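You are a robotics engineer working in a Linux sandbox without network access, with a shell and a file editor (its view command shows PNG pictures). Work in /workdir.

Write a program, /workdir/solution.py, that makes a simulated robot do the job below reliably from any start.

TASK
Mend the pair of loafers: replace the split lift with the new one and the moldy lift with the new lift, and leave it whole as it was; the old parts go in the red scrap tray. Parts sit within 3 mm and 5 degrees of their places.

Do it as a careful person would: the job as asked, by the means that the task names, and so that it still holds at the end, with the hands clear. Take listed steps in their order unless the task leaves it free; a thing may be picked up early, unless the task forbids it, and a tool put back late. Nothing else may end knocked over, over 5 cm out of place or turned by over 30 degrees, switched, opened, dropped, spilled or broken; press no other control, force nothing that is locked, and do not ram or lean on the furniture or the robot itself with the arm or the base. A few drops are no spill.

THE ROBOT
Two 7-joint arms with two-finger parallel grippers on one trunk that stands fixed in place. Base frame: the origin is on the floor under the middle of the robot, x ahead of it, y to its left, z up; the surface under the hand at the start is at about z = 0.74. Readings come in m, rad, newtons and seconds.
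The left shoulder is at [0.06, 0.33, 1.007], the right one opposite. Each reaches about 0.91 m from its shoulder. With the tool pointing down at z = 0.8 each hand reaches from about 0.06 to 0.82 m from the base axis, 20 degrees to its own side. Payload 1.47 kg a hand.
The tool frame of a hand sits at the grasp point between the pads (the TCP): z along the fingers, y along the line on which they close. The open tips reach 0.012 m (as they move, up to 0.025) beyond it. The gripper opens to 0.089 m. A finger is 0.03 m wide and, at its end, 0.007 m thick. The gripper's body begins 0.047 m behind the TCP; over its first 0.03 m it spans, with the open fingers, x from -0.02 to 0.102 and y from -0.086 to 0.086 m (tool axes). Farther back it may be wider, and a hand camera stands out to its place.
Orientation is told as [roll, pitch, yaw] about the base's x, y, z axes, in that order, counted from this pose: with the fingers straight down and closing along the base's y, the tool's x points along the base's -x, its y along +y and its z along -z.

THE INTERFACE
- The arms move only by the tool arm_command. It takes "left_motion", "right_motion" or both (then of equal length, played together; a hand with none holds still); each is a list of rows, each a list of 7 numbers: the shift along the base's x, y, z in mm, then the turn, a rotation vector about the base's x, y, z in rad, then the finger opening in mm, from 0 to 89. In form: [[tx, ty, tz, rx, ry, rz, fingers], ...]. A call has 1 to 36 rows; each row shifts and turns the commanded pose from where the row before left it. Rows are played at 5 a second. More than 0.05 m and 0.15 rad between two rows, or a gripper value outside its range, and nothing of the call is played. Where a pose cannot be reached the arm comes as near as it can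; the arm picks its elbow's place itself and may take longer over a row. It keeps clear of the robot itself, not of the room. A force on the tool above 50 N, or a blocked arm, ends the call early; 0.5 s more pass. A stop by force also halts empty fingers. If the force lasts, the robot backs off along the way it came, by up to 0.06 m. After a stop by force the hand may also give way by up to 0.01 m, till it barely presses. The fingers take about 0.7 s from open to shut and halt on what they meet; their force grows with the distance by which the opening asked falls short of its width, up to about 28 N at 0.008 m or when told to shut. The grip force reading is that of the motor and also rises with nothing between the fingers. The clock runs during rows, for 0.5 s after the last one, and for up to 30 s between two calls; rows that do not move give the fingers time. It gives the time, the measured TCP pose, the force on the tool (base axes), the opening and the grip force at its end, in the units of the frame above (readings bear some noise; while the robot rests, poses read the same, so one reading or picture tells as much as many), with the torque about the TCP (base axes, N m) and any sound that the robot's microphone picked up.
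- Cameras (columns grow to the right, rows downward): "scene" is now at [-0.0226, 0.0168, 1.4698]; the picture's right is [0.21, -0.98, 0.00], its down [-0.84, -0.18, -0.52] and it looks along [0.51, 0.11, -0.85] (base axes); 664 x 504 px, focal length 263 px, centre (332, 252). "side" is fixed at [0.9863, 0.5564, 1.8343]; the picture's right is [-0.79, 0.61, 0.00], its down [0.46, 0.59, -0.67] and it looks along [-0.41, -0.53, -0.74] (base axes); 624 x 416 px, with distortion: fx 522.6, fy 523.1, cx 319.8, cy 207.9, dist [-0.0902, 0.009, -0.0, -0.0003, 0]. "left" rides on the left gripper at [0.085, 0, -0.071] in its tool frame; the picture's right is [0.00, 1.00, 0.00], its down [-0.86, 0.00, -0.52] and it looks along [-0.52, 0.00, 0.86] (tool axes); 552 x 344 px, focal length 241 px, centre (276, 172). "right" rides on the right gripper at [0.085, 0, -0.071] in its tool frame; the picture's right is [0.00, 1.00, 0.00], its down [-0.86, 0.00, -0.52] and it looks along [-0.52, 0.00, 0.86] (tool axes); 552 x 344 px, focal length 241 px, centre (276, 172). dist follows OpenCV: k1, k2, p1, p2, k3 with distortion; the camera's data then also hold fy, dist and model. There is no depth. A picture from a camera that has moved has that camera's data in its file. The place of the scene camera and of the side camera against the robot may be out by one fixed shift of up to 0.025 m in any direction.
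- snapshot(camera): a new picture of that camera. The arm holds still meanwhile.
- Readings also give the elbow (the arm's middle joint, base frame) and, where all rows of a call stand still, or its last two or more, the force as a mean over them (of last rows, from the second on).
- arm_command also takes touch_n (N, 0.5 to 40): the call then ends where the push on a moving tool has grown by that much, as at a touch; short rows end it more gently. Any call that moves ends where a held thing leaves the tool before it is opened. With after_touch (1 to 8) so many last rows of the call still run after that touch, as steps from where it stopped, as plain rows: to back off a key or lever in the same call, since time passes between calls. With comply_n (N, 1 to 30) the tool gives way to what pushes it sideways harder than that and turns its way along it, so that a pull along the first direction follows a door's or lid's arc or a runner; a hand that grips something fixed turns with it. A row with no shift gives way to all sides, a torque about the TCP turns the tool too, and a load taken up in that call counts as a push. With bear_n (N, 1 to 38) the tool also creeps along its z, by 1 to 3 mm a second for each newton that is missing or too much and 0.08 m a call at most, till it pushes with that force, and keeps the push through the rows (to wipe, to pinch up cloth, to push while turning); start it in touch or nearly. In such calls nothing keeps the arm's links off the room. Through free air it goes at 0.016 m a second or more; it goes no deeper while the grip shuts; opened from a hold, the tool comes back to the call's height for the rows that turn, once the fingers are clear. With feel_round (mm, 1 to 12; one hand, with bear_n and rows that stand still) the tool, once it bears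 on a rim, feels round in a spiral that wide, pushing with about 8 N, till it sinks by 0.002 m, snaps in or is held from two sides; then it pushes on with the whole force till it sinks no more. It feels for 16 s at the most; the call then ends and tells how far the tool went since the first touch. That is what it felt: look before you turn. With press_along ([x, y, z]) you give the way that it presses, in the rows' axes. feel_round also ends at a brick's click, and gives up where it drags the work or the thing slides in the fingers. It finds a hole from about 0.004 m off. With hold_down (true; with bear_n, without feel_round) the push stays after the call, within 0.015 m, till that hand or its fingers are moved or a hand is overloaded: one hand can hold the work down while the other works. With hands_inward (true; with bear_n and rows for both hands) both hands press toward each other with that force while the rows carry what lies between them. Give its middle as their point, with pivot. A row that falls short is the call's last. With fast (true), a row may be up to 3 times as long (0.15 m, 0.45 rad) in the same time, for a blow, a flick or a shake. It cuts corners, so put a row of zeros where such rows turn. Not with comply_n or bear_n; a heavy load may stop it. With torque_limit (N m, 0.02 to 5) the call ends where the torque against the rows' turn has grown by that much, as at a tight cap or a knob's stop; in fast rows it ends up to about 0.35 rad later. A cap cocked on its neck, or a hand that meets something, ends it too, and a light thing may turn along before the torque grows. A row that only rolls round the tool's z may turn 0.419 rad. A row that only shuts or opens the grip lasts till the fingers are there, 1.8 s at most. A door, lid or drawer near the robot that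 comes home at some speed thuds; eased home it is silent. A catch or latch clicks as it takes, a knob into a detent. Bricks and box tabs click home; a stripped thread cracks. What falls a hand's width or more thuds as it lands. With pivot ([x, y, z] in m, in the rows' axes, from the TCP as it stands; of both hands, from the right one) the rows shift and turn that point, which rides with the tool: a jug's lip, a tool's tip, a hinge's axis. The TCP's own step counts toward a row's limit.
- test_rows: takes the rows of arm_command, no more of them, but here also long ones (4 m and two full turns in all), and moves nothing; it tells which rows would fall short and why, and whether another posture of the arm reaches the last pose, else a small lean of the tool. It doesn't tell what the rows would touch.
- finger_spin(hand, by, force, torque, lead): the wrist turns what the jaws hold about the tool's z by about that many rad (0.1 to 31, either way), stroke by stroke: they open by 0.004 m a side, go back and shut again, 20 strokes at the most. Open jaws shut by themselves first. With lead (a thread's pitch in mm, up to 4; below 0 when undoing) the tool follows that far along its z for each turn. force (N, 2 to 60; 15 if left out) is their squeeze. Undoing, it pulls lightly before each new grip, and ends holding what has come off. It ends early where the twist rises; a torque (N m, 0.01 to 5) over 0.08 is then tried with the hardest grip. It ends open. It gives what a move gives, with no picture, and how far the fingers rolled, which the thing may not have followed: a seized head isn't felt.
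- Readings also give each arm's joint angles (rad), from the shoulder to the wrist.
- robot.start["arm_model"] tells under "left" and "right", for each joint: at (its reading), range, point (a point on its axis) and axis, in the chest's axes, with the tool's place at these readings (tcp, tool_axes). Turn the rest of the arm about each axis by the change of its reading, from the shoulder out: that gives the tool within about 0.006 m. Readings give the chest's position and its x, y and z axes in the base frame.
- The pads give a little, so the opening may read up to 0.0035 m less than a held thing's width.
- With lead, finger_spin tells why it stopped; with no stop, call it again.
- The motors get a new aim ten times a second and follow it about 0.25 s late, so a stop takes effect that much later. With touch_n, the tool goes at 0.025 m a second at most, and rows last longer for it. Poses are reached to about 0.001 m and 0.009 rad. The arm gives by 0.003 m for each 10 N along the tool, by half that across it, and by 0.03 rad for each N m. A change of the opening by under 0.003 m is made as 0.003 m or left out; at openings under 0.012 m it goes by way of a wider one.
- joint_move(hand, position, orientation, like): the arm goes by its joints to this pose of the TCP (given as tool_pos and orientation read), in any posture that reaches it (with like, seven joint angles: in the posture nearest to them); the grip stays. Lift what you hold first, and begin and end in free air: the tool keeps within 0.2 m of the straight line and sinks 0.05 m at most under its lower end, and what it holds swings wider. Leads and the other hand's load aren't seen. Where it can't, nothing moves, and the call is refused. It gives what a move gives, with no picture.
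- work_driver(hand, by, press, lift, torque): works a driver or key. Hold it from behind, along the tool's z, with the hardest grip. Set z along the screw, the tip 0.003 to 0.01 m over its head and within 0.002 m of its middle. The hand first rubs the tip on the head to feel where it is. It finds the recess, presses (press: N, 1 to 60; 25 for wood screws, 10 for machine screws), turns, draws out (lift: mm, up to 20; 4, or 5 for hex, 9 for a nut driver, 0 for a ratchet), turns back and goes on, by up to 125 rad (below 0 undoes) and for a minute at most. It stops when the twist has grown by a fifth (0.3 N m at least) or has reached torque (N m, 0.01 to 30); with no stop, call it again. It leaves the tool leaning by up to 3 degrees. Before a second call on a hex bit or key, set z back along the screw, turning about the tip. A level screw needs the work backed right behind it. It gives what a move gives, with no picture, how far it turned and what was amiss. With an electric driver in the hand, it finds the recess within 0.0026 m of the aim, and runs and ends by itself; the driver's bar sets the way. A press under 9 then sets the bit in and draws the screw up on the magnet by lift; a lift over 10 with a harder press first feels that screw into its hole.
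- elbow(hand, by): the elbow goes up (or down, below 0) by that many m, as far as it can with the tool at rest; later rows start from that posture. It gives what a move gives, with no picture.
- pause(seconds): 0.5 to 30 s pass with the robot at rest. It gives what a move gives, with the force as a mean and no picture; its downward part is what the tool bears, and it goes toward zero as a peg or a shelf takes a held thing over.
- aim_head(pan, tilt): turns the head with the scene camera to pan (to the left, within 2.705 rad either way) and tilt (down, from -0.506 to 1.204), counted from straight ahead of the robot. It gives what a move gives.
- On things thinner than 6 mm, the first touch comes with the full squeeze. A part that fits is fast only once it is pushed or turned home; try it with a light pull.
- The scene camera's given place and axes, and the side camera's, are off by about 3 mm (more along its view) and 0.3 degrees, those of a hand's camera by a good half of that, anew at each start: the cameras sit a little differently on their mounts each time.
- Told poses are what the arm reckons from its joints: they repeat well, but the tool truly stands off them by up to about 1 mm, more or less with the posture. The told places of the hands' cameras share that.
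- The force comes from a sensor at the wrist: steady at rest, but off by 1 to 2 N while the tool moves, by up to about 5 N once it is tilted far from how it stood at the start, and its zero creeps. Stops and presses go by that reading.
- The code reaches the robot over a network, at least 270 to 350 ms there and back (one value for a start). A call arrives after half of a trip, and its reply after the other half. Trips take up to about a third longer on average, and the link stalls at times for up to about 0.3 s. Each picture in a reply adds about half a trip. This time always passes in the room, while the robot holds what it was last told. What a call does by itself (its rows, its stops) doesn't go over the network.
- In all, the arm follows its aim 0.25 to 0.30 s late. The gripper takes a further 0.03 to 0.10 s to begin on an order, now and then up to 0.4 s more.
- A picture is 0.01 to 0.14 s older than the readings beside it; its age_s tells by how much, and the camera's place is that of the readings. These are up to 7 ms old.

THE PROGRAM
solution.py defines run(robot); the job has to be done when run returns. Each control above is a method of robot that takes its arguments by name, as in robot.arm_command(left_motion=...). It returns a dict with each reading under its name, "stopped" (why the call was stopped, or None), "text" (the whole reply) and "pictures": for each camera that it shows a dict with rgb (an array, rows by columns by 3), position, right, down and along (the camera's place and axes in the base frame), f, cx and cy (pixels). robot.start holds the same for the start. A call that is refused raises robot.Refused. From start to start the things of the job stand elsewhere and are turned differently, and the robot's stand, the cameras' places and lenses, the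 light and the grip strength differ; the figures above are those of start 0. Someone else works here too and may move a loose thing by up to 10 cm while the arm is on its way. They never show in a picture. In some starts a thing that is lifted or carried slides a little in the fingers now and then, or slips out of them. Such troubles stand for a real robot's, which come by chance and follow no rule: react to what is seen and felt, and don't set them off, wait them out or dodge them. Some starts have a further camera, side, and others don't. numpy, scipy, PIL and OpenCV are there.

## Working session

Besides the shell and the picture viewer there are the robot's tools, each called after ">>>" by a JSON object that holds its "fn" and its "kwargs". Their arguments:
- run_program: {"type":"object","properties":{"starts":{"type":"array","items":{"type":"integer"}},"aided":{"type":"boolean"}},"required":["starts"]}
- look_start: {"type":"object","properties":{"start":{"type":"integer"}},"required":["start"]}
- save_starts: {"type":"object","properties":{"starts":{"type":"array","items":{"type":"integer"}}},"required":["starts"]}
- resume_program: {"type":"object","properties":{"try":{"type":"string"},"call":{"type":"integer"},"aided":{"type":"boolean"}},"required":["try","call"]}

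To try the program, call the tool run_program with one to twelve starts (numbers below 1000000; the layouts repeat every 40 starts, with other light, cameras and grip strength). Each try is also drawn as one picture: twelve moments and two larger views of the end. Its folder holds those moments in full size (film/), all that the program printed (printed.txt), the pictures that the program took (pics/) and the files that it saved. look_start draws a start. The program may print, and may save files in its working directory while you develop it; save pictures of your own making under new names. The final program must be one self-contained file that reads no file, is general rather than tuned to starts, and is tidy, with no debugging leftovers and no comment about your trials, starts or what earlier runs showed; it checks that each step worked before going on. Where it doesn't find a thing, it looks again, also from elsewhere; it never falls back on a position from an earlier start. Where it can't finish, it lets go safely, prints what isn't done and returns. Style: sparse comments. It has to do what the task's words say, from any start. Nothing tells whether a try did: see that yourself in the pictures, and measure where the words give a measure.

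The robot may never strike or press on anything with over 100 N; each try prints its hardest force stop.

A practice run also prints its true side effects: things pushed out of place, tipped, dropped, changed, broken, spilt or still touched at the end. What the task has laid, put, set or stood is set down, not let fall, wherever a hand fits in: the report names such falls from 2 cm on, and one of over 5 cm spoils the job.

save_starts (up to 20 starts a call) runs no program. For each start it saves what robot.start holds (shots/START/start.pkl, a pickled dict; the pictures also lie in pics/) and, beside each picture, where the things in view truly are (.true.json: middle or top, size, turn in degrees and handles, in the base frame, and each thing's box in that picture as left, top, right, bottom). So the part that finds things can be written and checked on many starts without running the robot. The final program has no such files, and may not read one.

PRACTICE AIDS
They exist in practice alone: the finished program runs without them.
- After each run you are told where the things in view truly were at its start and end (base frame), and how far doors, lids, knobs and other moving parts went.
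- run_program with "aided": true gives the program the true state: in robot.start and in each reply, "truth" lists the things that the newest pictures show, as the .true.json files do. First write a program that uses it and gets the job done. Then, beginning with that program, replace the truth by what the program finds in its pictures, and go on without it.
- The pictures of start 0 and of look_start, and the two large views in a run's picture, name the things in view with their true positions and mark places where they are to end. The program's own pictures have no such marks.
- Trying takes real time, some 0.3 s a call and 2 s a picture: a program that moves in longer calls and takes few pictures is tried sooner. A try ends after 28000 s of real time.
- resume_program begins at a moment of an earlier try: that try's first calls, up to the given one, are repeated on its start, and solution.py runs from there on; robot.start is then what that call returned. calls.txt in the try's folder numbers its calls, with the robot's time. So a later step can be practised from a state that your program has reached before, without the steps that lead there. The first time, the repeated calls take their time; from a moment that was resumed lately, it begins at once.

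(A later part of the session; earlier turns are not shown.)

```bash
cd /workdir; cat > summ.py <<'E'
import json,glob,pickle
for s in range(28):
    th={}
    for f in glob.glob(f'shots/{s}/pics/*.true.json'):
        for t in json.load(open(f))['things']:
            if 'centre' in t: th[(t['name'],tuple(t['centre']))]=t
    d=pickle.load(open(f'shots/{s}/start.pkl','rb'))
    print('==',s,d['left_tool_pos'],d['right_tool_pos'],d['head pan, tilt'],d['chest position'],list(d['pictures']), d['pictures']['left']['rgb'].shape, d['pictures']['left']['f'])
    for k in sorted(th): print('   ',k[0],k[1],th[k]['size'],th[k]['yaw'],th[k]['tilt'])
E
python summ.py
```

```text
== 0 [0.3671, 0.136, 1.0989] [0.369, -0.1308, 1.1364] [0.209, 1.025] [0.0, 0.0001, 1.007] ['scene', 'right', 'left', 'side'] (344, 552, 3) 241.4
    black heel cap (0.392, -0.038, 0.861) [0.052, 0.056, 0.01] -180.0 0
    black heel cap (0.528, -0.038, 0.861) [0.052, 0.056, 0.01] -180.0 0
    brown lift (0.392, -0.038, 0.851) [0.052, 0.056, 0.009] -180.0 0
    brown lift (0.528, -0.038, 0.851) [0.052, 0.056, 0.009] -180.0 0
    leaflet (0.482, -0.318, 0.873) [0.42, 0.193, 0.265] 180.0 0
    moldy lift (0.392, -0.038, 0.842) [0.052, 0.056, 0.009] -180.0 0
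    new lift (0.316, -0.071, 0.744) [0.052, 0.056, 0.009] 59.0 0
    new lift (0.641, 0.063, 0.744) [0.052, 0.056, 0.009] 53.0 0
    red scrap tray (0.35, 0.12, 0.752) [0.15, 0.09, 0.024] -180.0 0
    split lift (0.528, -0.038, 0.842) [0.052, 0.056, 0.009] -180.0 0
== 1 [0.4539, 0.0897, 1.0433] [0.3863, -0.2548, 1.0546] [-0.22, 0.955] [-0.0, -0.0001, 1.007] ['scene', 'right', 'left', 'side'] (344, 552, 3) 241.4
    black heel cap (0.442, -0.188, 0.861) [0.052, 0.056, 0.01] -180.0 0
    black heel cap (0.578, -0.188, 0.861) [0.052, 0.056, 0.01] -180.0 0
    brown lift (0.442, -0.188, 0.851) [0.052, 0.056, 0.009] -180.0 0
    brown lift (0.578, -0.188, 0.851) [0.052, 0.056, 0.009] -180.0 0
    leaflet (0.547, -0.475, 0.873) [0.42, 0.193, 0.265] -174.0 0
    moldy lift (0.442, -0.188, 0.842) [0.052, 0.056, 0.009] -180.0 0
    new lift (0.541, -0.081, 0.744) [0.052, 0.056, 0.009] 28.0 0
    new lift (0.653, -0.001, 0.744) [0.052, 0.056, 0.009] 41.0 0
    red scrap tray (0.4, -0.03, 0.752) [0.15, 0.09, 0.024] -180.0 0
    split lift (0.578, -0.188, 0.842) [0.052, 0.056, 0.009] -180.0 0
== 2 [0.3728, 0.1185, 1.0847] [0.405, -0.2233, 1.0431] [0.126, 0.937] [0.0, -0.0001, 1.007] ['scene', 'right', 'left', 'side'] (344, 552, 3) 241.4
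    black heel cap (0.442, -0.038, 0.861) [0.052, 0.056, 0.01] -180.0 0
    black heel cap (0.578, -0.038, 0.861) [0.052, 0.056, 0.01] -180.0 0
    brown lift (0.442, -0.038, 0.851) [0.052, 0.056, 0.009] -180.0 0
    brown lift (0.578, -0.038, 0.851) [0.052, 0.056, 0.009] -180.0 0
    leaflet (0.512, -0.372, 0.873) [0.42, 0.193, 0.265] -179.0 0
    moldy lift (0.442, -0.038, 0.842) [0.052, 0.056, 0.009] -180.0 0
    new lift (0.665, -0.037, 0.744) [0.052, 0.056, 0.009] -138.0 0
    new lift (0.697, 0.098, 0.744) [0.052, 0.056, 0.009] -151.0 0
    red scrap tray (0.4, 0.12, 0.752) [0.15, 0.09, 0.024] -180.0 0
    split lift (0.578, -0.038, 0.842) [0.052, 0.056, 0.009] -180.0 0
== 3 [0.4389, 0.1481, 1.0458] [0.4101, -0.2145, 1.0704] [0.0, 0.88] [0.0, 0.0001, 1.0071] ['scene', 'right', 'left', 'side'] (344, 552, 3) 241.4
    black heel cap (0.492, -0.038, 0.861) [0.052, 0.056, 0.01] 180.0 0
    black heel cap (0.628, -0.038, 0.861) [0.052, 0.056, 0.01] 180.0 0
    brown lift (0.492, -0.038, 0.851) [0.052, 0.056, 0.009] 180.0 0
    brown lift (0.628, -0.038, 0.851) [0.052, 0.056, 0.009] 180.0 0
    leaflet (0.674, -0.332, 0.873) [0.42, 0.193, 0.265] -176.0 0
    moldy lift (0.492, -0.038, 0.842) [0.052, 0.056, 0.009] 180.0 0
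    new lift (0.674, 0.114, 0.744) [0.052, 0.056, 0.009] 167.0 0
    new lift (0.729, 0.002, 0.744) [0.052, 0.056, 0.009] 53.0 0
    red scrap tray (0.504, 0.124, 0.752) [0.15, 0.09, 0.024] -8.0 0
    split lift (0.628, -0.038, 0.842) [0.052, 0.056, 0.009] 180.0 0
== 4 [0.4179, 0.1999, 1.1358] [0.3638, -0.144, 1.0816] [0.009, 0.923] [-0.0001, 0.0001, 1.007] ['scene', 'right', 'left', 'side'] (344, 552, 3) 241.4
    black heel cap (0.552, -0.068, 0.861) [0.052, 0.056, 0.01] -135.0 0
    black heel cap (0.648, 0.028, 0.861) [0.052, 0.056, 0.01] -135.0 0
    brown lift (0.552, -0.068, 0.851) [0.052, 0.056, 0.009] -135.0 0
    brown lift (0.648, 0.028, 0.851) [0.052, 0.056, 0.009] -135.0 0
    moldy lift (0.552, -0.068, 0.842) [0.052, 0.056, 0.009] -135.0 0
    new lift (0.543, -0.17, 0.744) [0.052, 0.056, 0.009] 15.0 0
    new lift (0.694, 0.122, 0.744) [0.052, 0.056, 0.009] 2.0 0
    red scrap tray (0.41, 0.014, 0.752) [0.15, 0.09, 0.024] -135.0 0
    split lift (0.648, 0.028, 0.842) [0.052, 0.056, 0.009] -135.0 0
== 5 [0.3859, 0.0666, 1.1171] [0.3895, -0.25, 1.109] [-0.147, 0.902] [-0.0002, 0.0001, 1.007] ['scene', 'right', 'left', 'side'] (344, 552, 3) 241.4
    black heel cap (0.442, -0.188, 0.861) [0.052, 0.056, 0.01] -180.0 0
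    black heel cap (0.578, -0.188, 0.861) [0.052, 0.056, 0.01] -180.0 0
    brown lift (0.442, -0.188, 0.851) [0.052, 0.056, 0.009] -180.0 0
    brown lift (0.578, -0.188, 0.851) [0.052, 0.056, 0.009] -180.0 0
    leaflet (0.548, -0.5, 0.873) [0.42, 0.193, 0.265] -174.0 0
    moldy lift (0.442, -0.188, 0.842) [0.052, 0.056, 0.009] -180.0 0
    new lift (0.706, -0.029, 0.744) [0.052, 0.056, 0.009] 72.0 0
    new lift (0.718, -0.197, 0.744) [0.052, 0.056, 0.009] 176.0 0
    red scrap tray (0.482, -0.027, 0.752) [0.15, 0.09, 0.024] 178.0 0
    split lift (0.578, -0.188, 0.842) [0.052, 0.056, 0.009] -180.0 0
== 6 [0.3765, 0.1079, 1.1413] [0.3518, -0.1715, 1.1448] [-0.021, 0.995] [0.0001, -0.0001, 1.0069] ['scene', 'right', 'left', 'side'] (344, 552, 3) 241.4
    black heel cap (0.392, -0.088, 0.861) [0.052, 0.056, 0.01] 180.0 0
    black heel cap (0.528, -0.088, 0.861) [0.052, 0.056, 0.01] 180.0 0
    brown lift (0.392, -0.088, 0.851) [0.052, 0.056, 0.009] 180.0 0
    brown lift (0.528, -0.088, 0.851) [0.052, 0.056, 0.009] 180.0 0
    leaflet (0.529, -0.386, 0.873) [0.42, 0.193, 0.265] -175.0 0
    moldy lift (0.392, -0.088, 0.842) [0.052, 0.056, 0.009] 180.0 0
    new lift (0.482, 0.063, 0.744) [0.052, 0.056, 0.009] -153.0 0
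    new lift (0.639, 0.074, 0.744) [0.052, 0.056, 0.009] 145.0 0
    red scrap tray (0.35, 0.07, 0.752) [0.15, 0.09, 0.024] -180.0 0
    split lift (0.528, -0.088, 0.842) [0.052, 0.056, 0.009] 180.0 0
== 7 [0.3869, 0.0615, 1.07] [0.3721, -0.2753, 1.0837] [-0.204, 0.984] [-0.0, -0.0002, 1.0071] ['scene', 'right', 'left', 'side'] (344, 552, 3) 241.4
    black heel cap (0.442, -0.088, 0.861) [0.052, 0.056, 0.01] 180.0 0
    black heel cap (0.578, -0.088, 0.861) [0.052, 0.056, 0.01] 180.0 0
    brown lift (0.442, -0.088, 0.851) [0.052, 0.056, 0.009] 180.0 0
    brown lift (0.578, -0.088, 0.851) [0.052, 0.056, 0.009] 180.0 0
    leaflet (0.536, -0.414, 0.873) [0.42, 0.193, 0.265] 179.0 0
    moldy lift (0.442, -0.088, 0.842) [0.052, 0.056, 0.009] 180.0 0
    new lift (0.357, -0.075, 0.744) [0.052, 0.056, 0.009] 144.0 0
    new lift (0.707, -0.119, 0.744) [0.052, 0.056, 0.009] 166.0 0
    red scrap tray (0.4, 0.07, 0.752) [0.15, 0.09, 0.024] -180.0 0
    split lift (0.578, -0.088, 0.842) [0.052, 0.056, 0.009] 180.0 0
== 8 [0.3585, 0.1575, 1.1488] [0.3453, -0.1846, 1.1091] [-0.012, 0.927] [0.0002, 0.0002, 1.0071] ['scene', 'right', 'left'] (344, 552, 3) 241.4
    black heel cap (0.442, -0.038, 0.861) [0.052, 0.056, 0.01] -180.0 0
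    black heel cap (0.578, -0.038, 0.861) [0.052, 0.056, 0.01] -180.0 0
    brown lift (0.442, -0.038, 0.851) [0.052, 0.056, 0.009] -180.0 0
    brown lift (0.578, -0.038, 0.851) [0.052, 0.056, 0.009] -180.0 0
    leaflet (0.513, -0.361, 0.873) [0.42, 0.193, 0.265] 177.0 0
    moldy lift (0.442, -0.038, 0.842) [0.052, 0.056, 0.009] -180.0 0
    new lift (0.634, 0.098, 0.744) [0.052, 0.056, 0.009] -19.0 0
    new lift (0.716, 0.034, 0.744) [0.052, 0.056, 0.009] 3.0 0
    red scrap tray (0.446, 0.11, 0.752) [0.15, 0.09, 0.024] 14.0 0
    split lift (0.578, -0.038, 0.842) [0.052, 0.056, 0.009] -180.0 0
== 9 [0.4123, 0.2101, 1.0879] [0.369, -0.1304, 1.0755] [-0.045, 0.925] [0.0, -0.0002, 1.007] ['scene', 'right', 'left', 'side'] (344, 552, 3) 241.4
    black heel cap (0.492, -0.038, 0.861) [0.052, 0.056, 0.01] -180.0 0
    black heel cap (0.628, -0.038, 0.861) [0.052, 0.056, 0.01] -180.0 0
    brown lift (0.492, -0.038, 0.851) [0.052, 0.056, 0.009] -180.0 0
    brown lift (0.628, -0.038, 0.851) [0.052, 0.056, 0.009] -180.0 0
    leaflet (0.601, -0.367, 0.873) [0.42, 0.193, 0.265] -179.0 0
    moldy lift (0.492, -0.038, 0.842) [0.052, 0.056, 0.009] -180.0 0
    new lift (0.596, 0.092, 0.744) [0.052, 0.056, 0.009] -6.0 0
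    new lift (0.726, -0.002, 0.744) [0.052, 0.056, 0.009] -24.0 0
    red scrap tray (0.45, 0.12, 0.752) [0.15, 0.09, 0.024] -180.0 0
    split lift (0.628, -0.038, 0.842) [0.052, 0.056, 0.009] -180.0 0
== 10 [0.3811, 0.0891, 1.1084] [0.4171, -0.2007, 1.0452] [0.112, 1.0] [-0.0, 0.0, 1.007] ['scene', 'right', 'left'] (344, 552, 3) 241.4
    black heel cap (0.392, -0.088, 0.861) [0.052, 0.056, 0.01] -180.0 0
    black heel cap (0.528, -0.088, 0.861) [0.052, 0.056, 0.01] -180.0 0
    brown lift (0.392, -0.088, 0.851) [0.052, 0.056, 0.009] -180.0 0
    brown lift (0.528, -0.088, 0.851) [0.052, 0.056, 0.009] -180.0 0
    leaflet (0.459, -0.414, 0.873) [0.42, 0.193, 0.265] 180.0 0
    medium post (0.745, -0.075, 0.778) [0.018, 0.018, 0.066] -180.0 0
    moldy lift (0.392, -0.088, 0.842) [0.052, 0.056, 0.009] -180.0 0
    new lift (0.524, 0.034, 0.744) [0.052, 0.056, 0.009] -15.0 0
    new lift (0.625, 0.013, 0.744) [0.052, 0.056, 0.009] -146.0 0
    red scrap tray (0.35, 0.07, 0.752) [0.15, 0.09, 0.024] -180.0 0
    sign mast (0.765, -0.15, 0.834) [0.022, 0.022, 0.178] 0.0 0
    split lift (0.528, -0.088, 0.842) [0.052, 0.056, 0.009] -180.0 0
== 11 [0.3393, 0.1962, 1.1335] [0.3604, -0.1529, 1.1232] [-0.073, 1.018] [-0.0002, -0.0001, 1.0071] ['scene', 'right', 'left'] (344, 552, 3) 241.4
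    black heel cap (0.392, -0.038, 0.861) [0.052, 0.056, 0.01] -180.0 0
    black heel cap (0.528, -0.038, 0.861) [0.052, 0.056, 0.01] -180.0 0
    brown lift (0.392, -0.038, 0.851) [0.052, 0.056, 0.009] -180.0 0
    brown lift (0.528, -0.038, 0.851) [0.052, 0.056, 0.009] -180.0 0
    leaflet (0.526, -0.355, 0.873) [0.42, 0.193, 0.265] -176.0 0
    moldy lift (0.392, -0.038, 0.842) [0.052, 0.056, 0.009] -180.0 0
    new lift (0.487, 0.104, 0.744) [0.052, 0.056, 0.009] 80.0 0
    new lift (0.638, 0.114, 0.744) [0.052, 0.056, 0.009] 136.0 0
    red scrap tray (0.35, 0.12, 0.752) [0.15, 0.09, 0.024] -180.0 0
    split lift (0.528, -0.038, 0.842) [0.052, 0.056, 0.009] -180.0 0
== 12 [0.3727, 0.1211, 1.14] [0.3435, -0.1867, 1.1436] [-0.038, 0.991] [0.0001, 0.0, 1.007] ['scene', 'right', 'left', 'side'] (344, 552, 3) 241.4
    black heel cap (0.392, -0.038, 0.861) [0.052, 0.056, 0.01] -180.0 0
    black heel cap (0.528, -0.038, 0.861) [0.052, 0.056, 0.01] -180.0 0
    brown lift (0.392, -0.038, 0.851) [0.052, 0.056, 0.009] -180.0 0
    brown lift (0.528, -0.038, 0.851) [0.052, 0.056, 0.009] -180.0 0
    leaflet (0.543, -0.347, 0.873) [0.42, 0.193, 0.265] -174.0 0
    moldy lift (0.392, -0.038, 0.842) [0.052, 0.056, 0.009] -180.0 0
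    new lift (0.313, -0.023, 0.744) [0.052, 0.056, 0.009] 35.0 0
    new lift (0.653, -0.125, 0.744) [0.052, 0.056, 0.009] -133.0 0
    red scrap tray (0.461, 0.094, 0.752) [0.15, 0.09, 0.024] 2.0 0
    split lift (0.528, -0.038, 0.842) [0.052, 0.056, 0.009] -180.0 0
== 13 [0.3794, 0.0966, 1.1039] [0.3977, -0.2363, 1.104] [-0.037, 0.965] [-0.0, 0.0, 1.007] ['scene', 'right', 'left', 'side'] (344, 552, 3) 241.4
    black heel cap (0.442, -0.138, 0.861) [0.052, 0.056, 0.01] -180.0 0
    black heel cap (0.578, -0.138, 0.861) [0.052, 0.056, 0.01] -180.0 0
    brown lift (0.442, -0.138, 0.851) [0.052, 0.056, 0.009] -180.0 0
    brown lift (0.578, -0.138, 0.851) [0.052, 0.056, 0.009] -180.0 0
    leaflet (0.521, -0.454, 0.873) [0.42, 0.193, 0.265] -176.0 0
    moldy lift (0.442, -0.138, 0.842) [0.052, 0.056, 0.009] -180.0 0
    new lift (0.627, -0.003, 0.744) [0.052, 0.056, 0.009] 98.0 0
    new lift (0.708, -0.217, 0.744) [0.052, 0.056, 0.009] 147.0 0
    red scrap tray (0.4, 0.02, 0.752) [0.15, 0.09, 0.024] -180.0 0
    split lift (0.578, -0.138, 0.842) [0.052, 0.056, 0.009] -180.0 0
== 14 [0.3735, 0.1166, 1.1325] [0.3608, -0.1521, 1.1261] [-0.021, 0.939] [0.0002, -0.0002, 1.007] ['scene', 'right', 'left', 'side'] (344, 552, 3) 241.4
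    black heel cap (0.392, -0.038, 0.861) [0.052, 0.056, 0.01] -180.0 0
    black heel cap (0.528, -0.038, 0.861) [0.052, 0.056, 0.01] -180.0 0
    brown lift (0.392, -0.038, 0.851) [0.052, 0.056, 0.009] -180.0 0
    brown lift (0.528, -0.038, 0.851) [0.052, 0.056, 0.009] -180.0 0
    leaflet (0.594, -0.346, 0.873) [0.42, 0.193, 0.265] -176.0 0
    moldy lift (0.392, -0.038, 0.842) [0.052, 0.056, 0.009] -180.0 0
    new lift (0.611, -0.051, 0.744) [0.052, 0.056, 0.009] -29.0 0
    new lift (0.64, 0.111, 0.744) [0.052, 0.056, 0.009] 104.0 0
    red scrap tray (0.471, 0.112, 0.752) [0.15, 0.09, 0.024] 164.0 0
    split lift (0.528, -0.038, 0.842) [0.052, 0.056, 0.009] -180.0 0
== 15 [0.3828, 0.0832, 1.07] [0.3837, -0.2596, 1.1241] [-0.115, 0.909] [-0.0, 0.0, 1.0069] ['scene', 'right', 'left', 'side'] (344, 552, 3) 241.4
    black heel cap (0.492, -0.138, 0.861) [0.052, 0.056, 0.01] -180.0 0
    black heel cap (0.628, -0.138, 0.861) [0.052, 0.056, 0.01] -180.0 0
    brown lift (0.492, -0.138, 0.851) [0.052, 0.056, 0.009] -180.0 0
    brown lift (0.628, -0.138, 0.851) [0.052, 0.056, 0.009] -180.0 0
    leaflet (0.607, -0.437, 0.873) [0.42, 0.193, 0.265] -176.0 0
    moldy lift (0.492, -0.138, 0.842) [0.052, 0.056, 0.009] -180.0 0
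    new lift (0.599, 0.045, 0.744) [0.052, 0.056, 0.009] 92.0 0
    new lift (0.736, -0.064, 0.744) [0.052, 0.056, 0.009] -6.0 0
    red scrap tray (0.45, 0.02, 0.752) [0.15, 0.09, 0.024] -180.0 0
    split lift (0.628, -0.138, 0.842) [0.052, 0.056, 0.009] -180.0 0
== 16 [0.3689, 0.1299, 1.093] [0.3646, -0.1425, 1.105] [0.056, 0.869] [0.0, 0.0, 1.0069] ['scene', 'right', 'left', 'side'] (344, 552, 3) 241.4
    black heel cap (0.492, -0.038, 0.861) [0.052, 0.056, 0.01] -180.0 0
    black heel cap (0.628, -0.038, 0.861) [0.052, 0.056, 0.01] -180.0 0
    brown lift (0.492, -0.038, 0.851) [0.052, 0.056, 0.009] -180.0 0
    brown lift (0.628, -0.038, 0.851) [0.052, 0.056, 0.009] -180.0 0
    leaflet (0.629, -0.334, 0.873) [0.42, 0.193, 0.265] 176.0 0
    moldy lift (0.492, -0.038, 0.842) [0.052, 0.056, 0.009] -180.0 0
    new lift (0.705, 0.03, 0.744) [0.052, 0.056, 0.009] -95.0 0
    new lift (0.755, 0.157, 0.744) [0.052, 0.056, 0.009] -55.0 0
    red scrap tray (0.536, 0.135, 0.752) [0.15, 0.09, 0.024] -28.0 0
    split lift (0.628, -0.038, 0.842) [0.052, 0.056, 0.009] -180.0 0
== 17 [0.4575, 0.0685, 1.148] [0.3695, -0.2785, 1.0849] [-0.234, 0.916] [0.0002, 0.0001, 1.007] ['scene', 'right', 'left', 'side'] (344, 552, 3) 241.4
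    black heel cap (0.492, -0.188, 0.861) [0.052, 0.056, 0.01] -180.0 0
    black heel cap (0.628, -0.188, 0.861) [0.052, 0.056, 0.01] -180.0 0
    brown lift (0.492, -0.188, 0.851) [0.052, 0.056, 0.009] -180.0 0
    brown lift (0.628, -0.188, 0.851) [0.052, 0.056, 0.009] -180.0 0
    moldy lift (0.492, -0.188, 0.842) [0.052, 0.056, 0.009] -180.0 0
    new lift (0.635, -0.047, 0.744) [0.052, 0.056, 0.009] 56.0 0
    new lift (0.732, -0.11, 0.744) [0.052, 0.056, 0.009] 63.0 0
    red scrap tray (0.45, -0.03, 0.752) [0.15, 0.09, 0.024] -180.0 0
    split lift (0.628, -0.188, 0.842) [0.052, 0.056, 0.009] -180.0 0
== 18 [0.3561, 0.1641, 1.1004] [0.4168, -0.2006, 1.0853] [-0.051, 1.004] [0.0, 0.0001, 1.0069] ['scene', 'right', 'left', 'side'] (344, 552, 3) 241.4
    black heel cap (0.392, -0.038, 0.861) [0.052, 0.056, 0.01] -180.0 0
    black heel cap (0.528, -0.038, 0.861) [0.052, 0.056, 0.01] -180.0 0
    brown lift (0.392, -0.038, 0.851) [0.052, 0.056, 0.009] -180.0 0
    brown lift (0.528, -0.038, 0.851) [0.052, 0.056, 0.009] -180.0 0
    leaflet (0.499, -0.372, 0.873) [0.42, 0.193, 0.265] -179.0 0
    moldy lift (0.392, -0.038, 0.842) [0.052, 0.056, 0.009] -180.0 0
    new lift (0.314, -0.042, 0.744) [0.052, 0.056, 0.009] -68.0 0
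    new lift (0.656, 0.046, 0.744) [0.052, 0.056, 0.009] 76.0 0
    red scrap tray (0.458, 0.126, 0.752) [0.15, 0.09, 0.024] 145.0 0
    sign mast (0.765, -0.1, 0.834) [0.022, 0.022, 0.178] 0.0 0
    split lift (0.528, -0.038, 0.842) [0.052, 0.056, 0.009] -180.0 0
== 19 [0.3702, 0.1252, 1.0811] [0.4227, -0.1886, 1.0439] [-0.04, 0.949] [0.0001, 0.0002, 1.0071] ['scene', 'right', 'left'] (344, 552, 3) 241.4
    black heel cap (0.442, -0.038, 0.861) [0.052, 0.056, 0.01] -180.0 0
    black heel cap (0.578, -0.038, 0.861) [0.052, 0.056, 0.01] -180.0 0
    brown lift (0.442, -0.038, 0.851) [0.052, 0.056, 0.009] -180.0 0
    brown lift (0.578, -0.038, 0.851) [0.052, 0.056, 0.009] -180.0 0
    leaflet (0.608, -0.37, 0.873) [0.42, 0.193, 0.265] -179.0 0
    moldy lift (0.442, -0.038, 0.842) [0.052, 0.056, 0.009] -180.0 0
    new lift (0.555, 0.079, 0.744) [0.052, 0.056, 0.009] -13.0 0
    new lift (0.674, 0.106, 0.744) [0.052, 0.056, 0.009] 161.0 0
    red scrap tray (0.4, 0.12, 0.752) [0.15, 0.09, 0.024] -180.0 0
    split lift (0.578, -0.038, 0.842) [0.052, 0.056, 0.009] -180.0 0
== 20 [0.3831, 0.0823, 1.0911] [0.3414, -0.1924, 1.1407] [-0.11, 1.004] [0.0002, 0.0, 1.007] ['scene', 'right', 'left', 'side'] (344, 552, 3) 241.4
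    black heel cap (0.392, -0.088, 0.861) [0.052, 0.056, 0.01] -180.0 0
    black heel cap (0.528, -0.088, 0.861) [0.052, 0.056, 0.01] -180.0 0
    brown lift (0.392, -0.088, 0.851) [0.052, 0.056, 0.009] -180.0 0
    brown lift (0.528, -0.088, 0.851) [0.052, 0.056, 0.009] -180.0 0
    leaflet (0.502, -0.393, 0.873) [0.42, 0.193, 0.265] -177.0 0
    moldy lift (0.392, -0.088, 0.842) [0.052, 0.056, 0.009] -180.0 0
    new lift (0.512, 0.053, 0.744) [0.052, 0.056, 0.009] 156.0 0
    new lift (0.605, -0.131, 0.744) [0.052, 0.056, 0.009] -86.0 0
    red scrap tray (0.35, 0.07, 0.752) [0.15, 0.09, 0.024] -180.0 0
    split lift (0.528, -0.088, 0.842) [0.052, 0.056, 0.009] -180.0 0
== 21 [0.3744, 0.115, 1.1208] [0.3299, -0.2102, 1.1377] [-0.066, 0.948] [0.0001, 0.0, 1.0069] ['scene', 'right', 'left', 'side'] (344, 552, 3) 241.4
    black heel cap (0.442, -0.088, 0.861) [0.052, 0.056, 0.01] -180.0 0
    black heel cap (0.578, -0.088, 0.861) [0.052, 0.056, 0.01] -180.0 0
    brown lift (0.442, -0.088, 0.851) [0.052, 0.056, 0.009] -180.0 0
    brown lift (0.578, -0.088, 0.851) [0.052, 0.056, 0.009] -180.0 0
    leaflet (0.551, -0.394, 0.873) [0.42, 0.193, 0.265] 174.0 0
    moldy lift (0.442, -0.088, 0.842) [0.052, 0.056, 0.009] -180.0 0
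    new lift (0.602, 0.045, 0.744) [0.052, 0.056, 0.009] -160.0 0
    new lift (0.685, -0.09, 0.744) [0.052, 0.056, 0.009] 89.0 0
    red scrap tray (0.4, 0.07, 0.752) [0.15, 0.09, 0.024] -180.0 0
    split lift (0.578, -0.088, 0.842) [0.052, 0.056, 0.009] -180.0 0
== 22 [0.3648, 0.1424, 1.1288] [0.4136, -0.2073, 1.0604] [0.159, 0.963] [0.0, -0.0001, 1.0069] ['scene', 'right', 'left', 'side'] (344, 552, 3) 241.4
    black heel cap (0.442, -0.038, 0.861) [0.052, 0.056, 0.01] -180.0 0
    black heel cap (0.578, -0.038, 0.861) [0.052, 0.056, 0.01] -180.0 0
    brown lift (0.442, -0.038, 0.851) [0.052, 0.056, 0.009] -180.0 0
    brown lift (0.578, -0.038, 0.851) [0.052, 0.056, 0.009] -180.0 0
    leaflet (0.527, -0.352, 0.873) [0.42, 0.193, 0.265] -176.0 0
    moldy lift (0.442, -0.038, 0.842) [0.052, 0.056, 0.009] -180.0 0
    new lift (0.355, 0.008, 0.744) [0.052, 0.056, 0.009] -141.0 0
    new lift (0.702, 0.078, 0.744) [0.052, 0.056, 0.009] -58.0 0
    red scrap tray (0.473, 0.133, 0.752) [0.15, 0.09, 0.024] 21.0 0
    split lift (0.578, -0.038, 0.842) [0.052, 0.056, 0.009] -180.0 0
== 23 [0.3643, 0.1429, 1.124] [0.4159, -0.2028, 1.0507] [0.061, 0.894] [-0.0, -0.0, 1.007] ['scene', 'right', 'left', 'side'] (344, 552, 3) 241.4
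    black heel cap (0.552, -0.068, 0.861) [0.052, 0.056, 0.01] -135.0 0
    black heel cap (0.648, 0.028, 0.861) [0.052, 0.056, 0.01] -135.0 0
    brown lift (0.552, -0.068, 0.851) [0.052, 0.056, 0.009] -135.0 0
    brown lift (0.648, 0.028, 0.851) [0.052, 0.056, 0.009] -135.0 0
    moldy lift (0.552, -0.068, 0.842) [0.052, 0.056, 0.009] -135.0 0
    new lift (0.541, 0.089, 0.744) [0.052, 0.056, 0.009] 106.0 0
    new lift (0.693, 0.166, 0.744) [0.052, 0.056, 0.009] -66.0 0
    red scrap tray (0.477, -0.119, 0.752) [0.15, 0.09, 0.024] -44.0 0
    split lift (0.648, 0.028, 0.842) [0.052, 0.056, 0.009] -135.0 0
== 24 [0.3727, 0.1205, 1.0897] [0.4363, -0.1549, 1.0607] [0.18, 1.0] [-0.0, 0.0001, 1.007] ['scene', 'right', 'left', 'side'] (344, 552, 3) 241.4
    black heel cap (0.392, -0.038, 0.861) [0.052, 0.056, 0.01] 180.0 0
    black heel cap (0.528, -0.038, 0.861) [0.052, 0.056, 0.01] 180.0 0
    brown lift (0.392, -0.038, 0.851) [0.052, 0.056, 0.009] 180.0 0
    brown lift (0.528, -0.038, 0.851) [0.052, 0.056, 0.009] 180.0 0
    leaflet (0.477, -0.337, 0.873) [0.42, 0.193, 0.265] -179.0 0
    medium post (0.745, -0.025, 0.778) [0.018, 0.018, 0.066] -180.0 0
    moldy lift (0.392, -0.038, 0.842) [0.052, 0.056, 0.009] 180.0 0
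    new lift (0.573, 0.104, 0.744) [0.052, 0.056, 0.009] 88.0 0
    new lift (0.645, 0.017, 0.744) [0.052, 0.056, 0.009] -105.0 0
    red scrap tray (0.35, 0.12, 0.752) [0.15, 0.09, 0.024] -180.0 0
    sign mast (0.765, -0.1, 0.834) [0.022, 0.022, 0.178] 0.0 0
    split lift (0.528, -0.038, 0.842) [0.052, 0.056, 0.009] 180.0 0
== 25 [0.3499, 0.1761, 1.1033] [0.4481, -0.2131, 1.1152] [0.124, 1.021] [0.0, 0.0001, 1.0071] ['scene', 'right', 'left', 'side'] (344, 552, 3) 241.4
    black heel cap (0.392, -0.038, 0.861) [0.052, 0.056, 0.01] 180.0 0
    black heel cap (0.528, -0.038, 0.861) [0.052, 0.056, 0.01] 180.0 0
    brown lift (0.392, -0.038, 0.851) [0.052, 0.056, 0.009] 180.0 0
    brown lift (0.528, -0.038, 0.851) [0.052, 0.056, 0.009] 180.0 0
    leaflet (0.528, -0.318, 0.873) [0.42, 0.193, 0.265] -171.0 0
    moldy lift (0.392, -0.038, 0.842) [0.052, 0.056, 0.009] 180.0 0
    new lift (0.308, -0.014, 0.744) [0.052, 0.056, 0.009] 31.0 0
    new lift (0.519, 0.079, 0.744) [0.052, 0.056, 0.009] -58.0 0
    red scrap tray (0.35, 0.12, 0.752) [0.15, 0.09, 0.024] -180.0 0
    sign mast (0.765, -0.1, 0.834) [0.022, 0.022, 0.178] 0.0 0
    split lift (0.528, -0.038, 0.842) [0.052, 0.056, 0.009] 180.0 0
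== 26 [0.3835, 0.0803, 1.0778] [0.3949, -0.2423, 1.052] [-0.197, 0.935] [0.0001, -0.0, 1.007] ['scene', 'right', 'left', 'side'] (344, 552, 3) 241.4
    black heel cap (0.492, -0.088, 0.861) [0.052, 0.056, 0.01] -180.0 0
    black heel cap (0.628, -0.088, 0.861) [0.052, 0.056, 0.01] -180.0 0
    brown lift (0.492, -0.088, 0.851) [0.052, 0.056, 0.009] -180.0 0
    brown lift (0.628, -0.088, 0.851) [0.052, 0.056, 0.009] -180.0 0
    leaflet (0.634, -0.369, 0.873) [0.42, 0.193, 0.265] 179.0 0
    moldy lift (0.492, -0.088, 0.842) [0.052, 0.056, 0.009] -180.0 0
    new lift (0.412, -0.185, 0.744) [0.052, 0.056, 0.009] -56.0 0
    new lift (0.76, -0.021, 0.744) [0.052, 0.056, 0.009] 6.0 0
    red scrap tray (0.45, 0.07, 0.752) [0.15, 0.09, 0.024] -180.0 0
    split lift (0.628, -0.088, 0.842) [0.052, 0.056, 0.009] -180.0 0
== 27 [0.3509, 0.1758, 1.1277] [0.4199, -0.1948, 1.0821] [-0.087, 1.018] [-0.0001, -0.0, 1.0071] ['scene', 'right', 'left', 'side'] (344, 552, 3) 241.4
    black heel cap (0.392, -0.038, 0.861) [0.052, 0.056, 0.01] -180.0 0
    black heel cap (0.528, -0.038, 0.861) [0.052, 0.056, 0.01] -180.0 0
    brown lift (0.392, -0.038, 0.851) [0.052, 0.056, 0.009] -180.0 0
    brown lift (0.528, -0.038, 0.851) [0.052, 0.056, 0.009] -180.0 0
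    leaflet (0.506, -0.324, 0.873) [0.42, 0.193, 0.265] -171.0 0
    moldy lift (0.392, -0.038, 0.842) [0.052, 0.056, 0.009] -180.0 0
    new lift (0.569, 0.137, 0.744) [0.052, 0.056, 0.009] 13.0 0
    new lift (0.638, -0.084, 0.744) [0.052, 0.056, 0.009] 135.0 0
    red scrap tray (0.35, 0.12, 0.752) [0.15, 0.09, 0.024] -180.0 0
    sign mast (0.765, -0.1, 0.834) [0.022, 0.022, 0.178] 0.0 0
    split lift (0.528, -0.038, 0.842) [0.052, 0.056, 0.009] -180.0 0
```

```bash
cd /workdir; mkdir -p v; python -c "
from PIL import Image
im=Image.open('shots/0/pics/000_right.png'); im.resize((1656,1032),Image.LANCZOS).save('v/a.png')
im=Image.open('shots/0/pics/000_side.png').crop((160,80,480,360)); im.resize((1280,1120),Image.LANCZOS).save('v/b.png')
im=Image.open('shots/3/pics/000_left.png'); im.resize((1656,1032),Image.LANCZOS).save('v/c.png')
"
```

```text
(no output)
```

View /workdir/v/a.png

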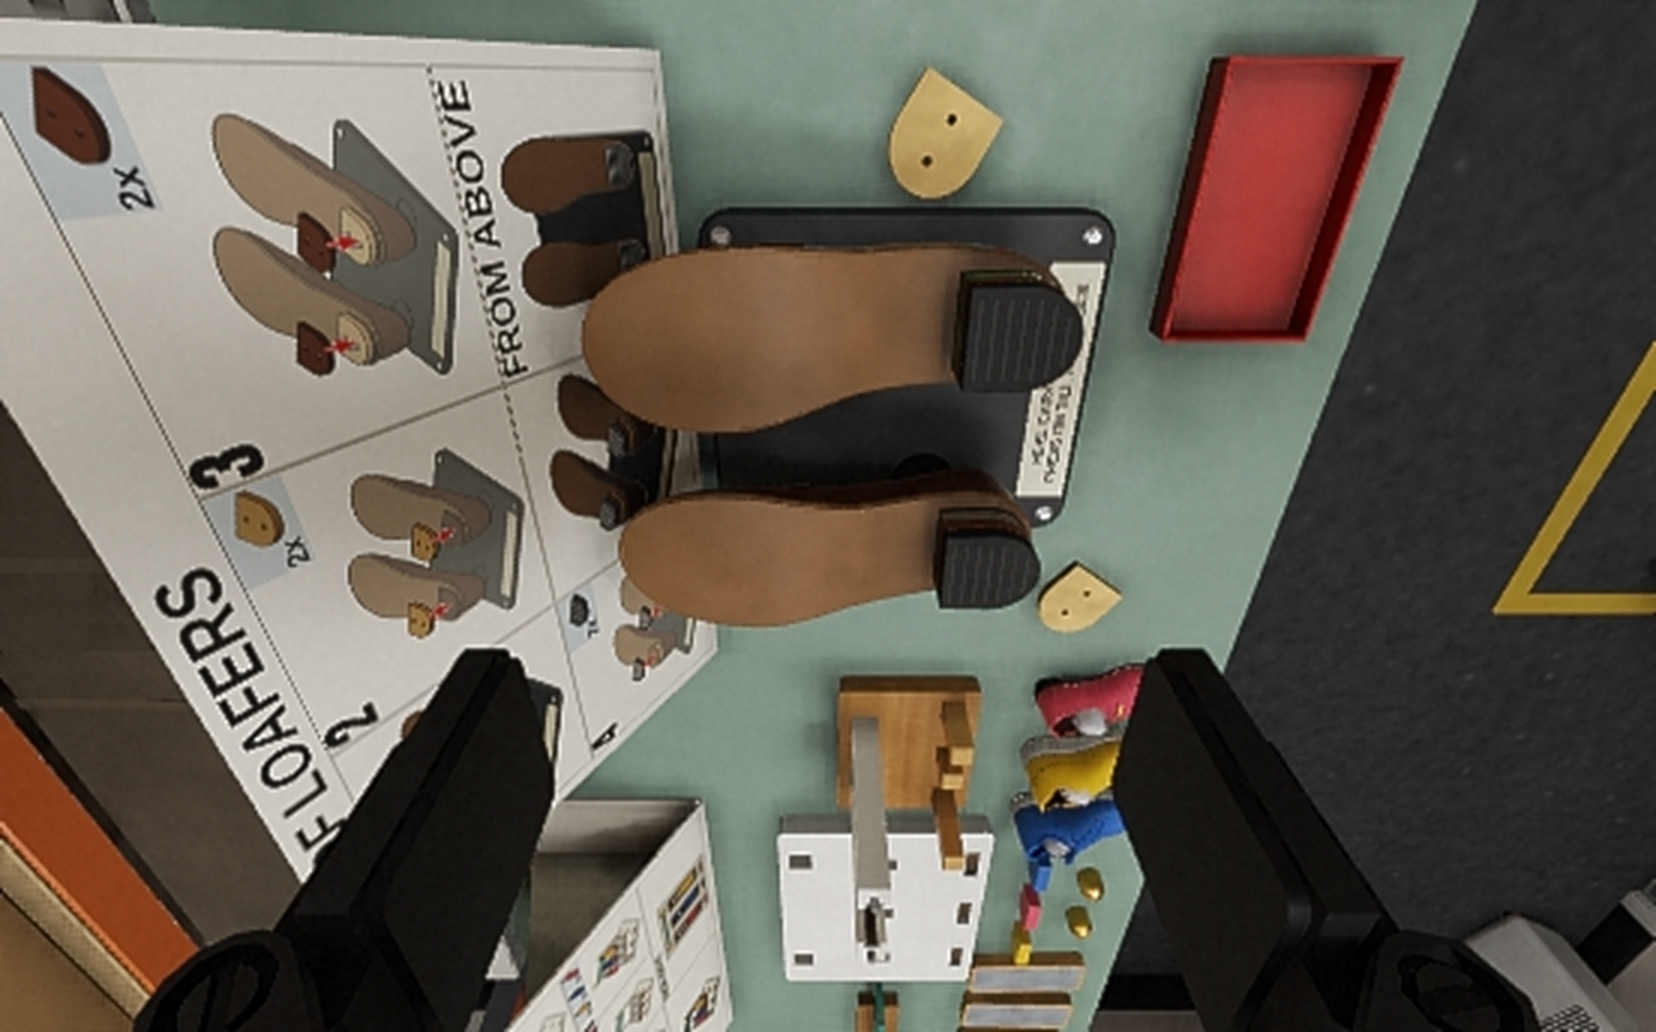

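View /workdir/v/b.png

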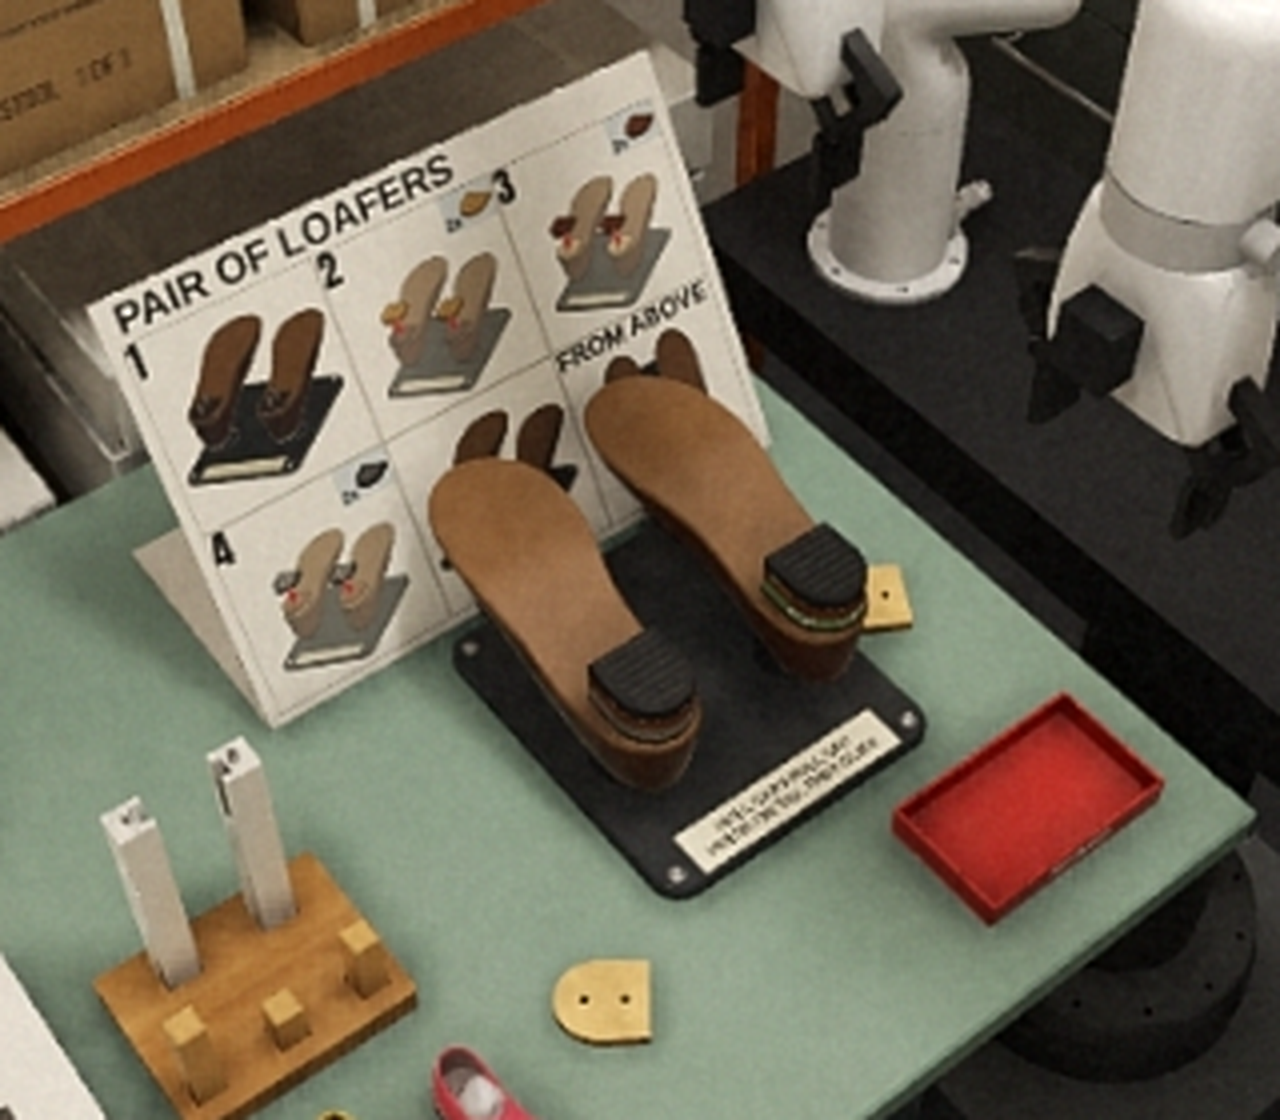

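View /workdir/v/c.png

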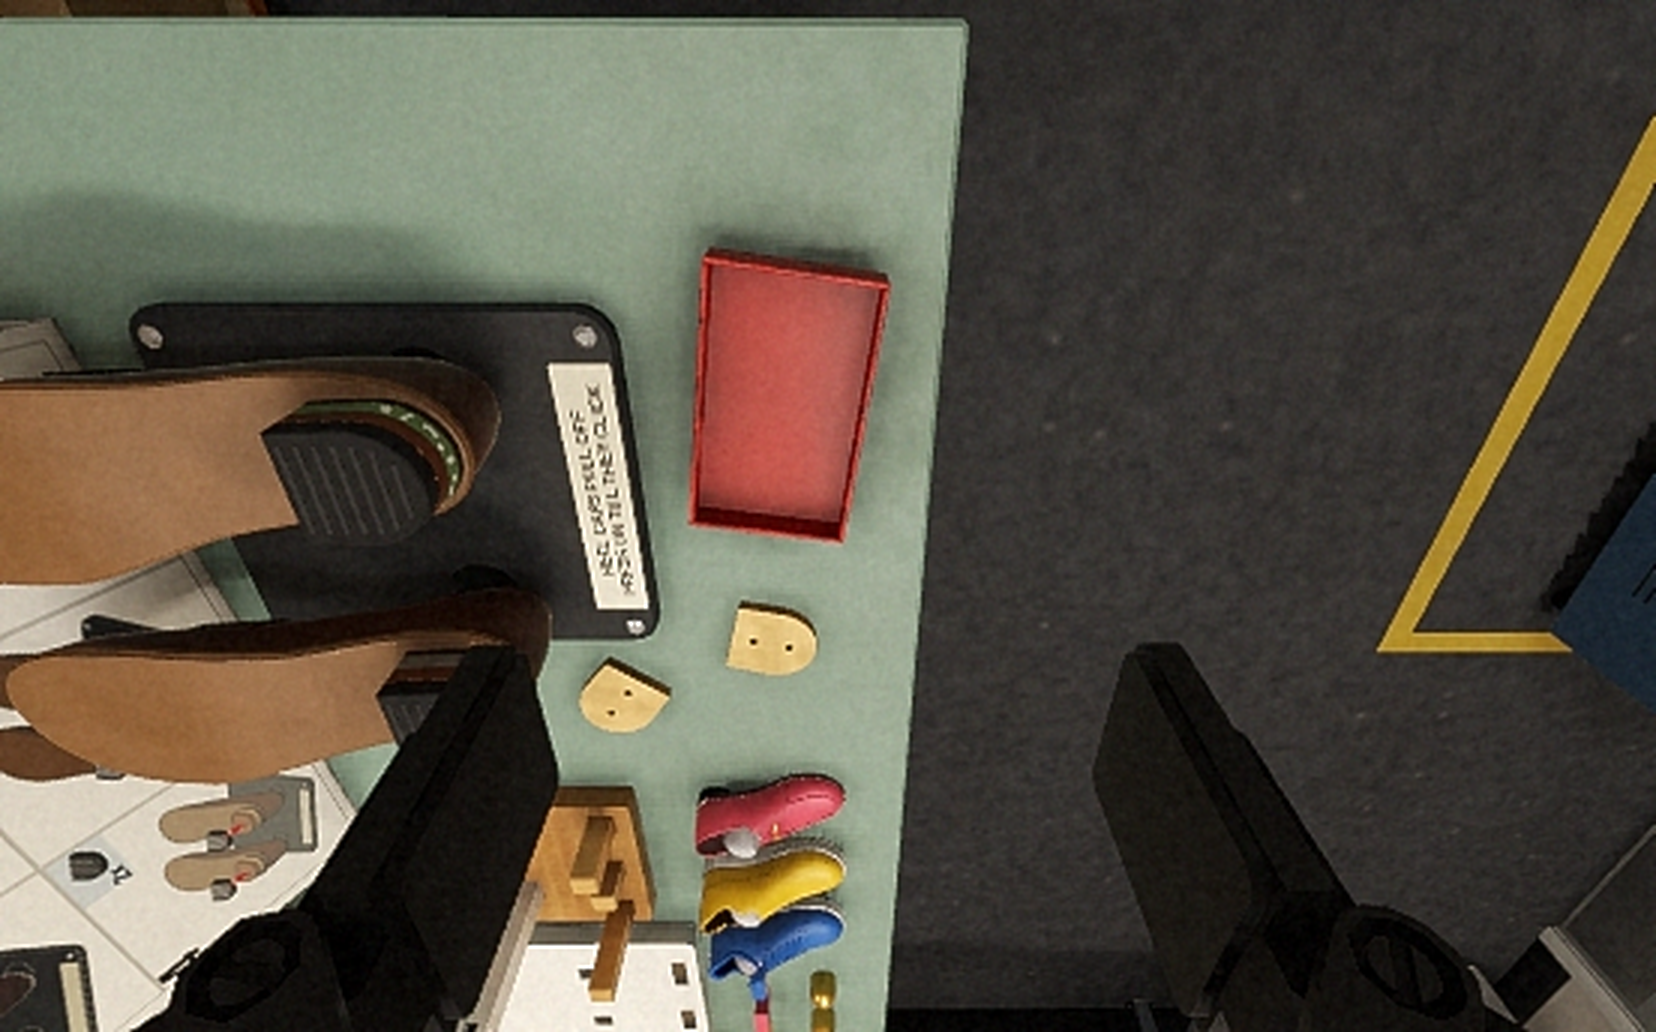

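```bash
cd /workdir; python -c "
from PIL import Image,ImageDraw
for n,ss in enumerate([range(0,12),range(12,24)]):
    W=Image.new('RGB',(4*480,3*420))
    for i,s in enumerate(ss):
        im=Image.open(f'shots/{s}/pics/000_scene.png').crop((180,90,500,370)).resize((480,420),Image.LANCZOS)
        ImageDraw.Draw(im).text((5,5),str(s),fill='yellow')
        W.paste(im,(i%4*480,i//4*420))
    W.save(f'v/m{n}.png')
W=Image.new('RGB',(3*552,4*344))
for i,s in enumerate([4,23,1,5,10,16,17,18,22,24,26,27]):
    im=Image.open(f'shots/{s}/pics/000_left.png')
    ImageDraw.Draw(im).text((5,5),str(s),fill='yellow')
    W.paste(im,(i%3*552,i//3*344))
W.save('v/m2.png')
"
```

```text
(no output)
```

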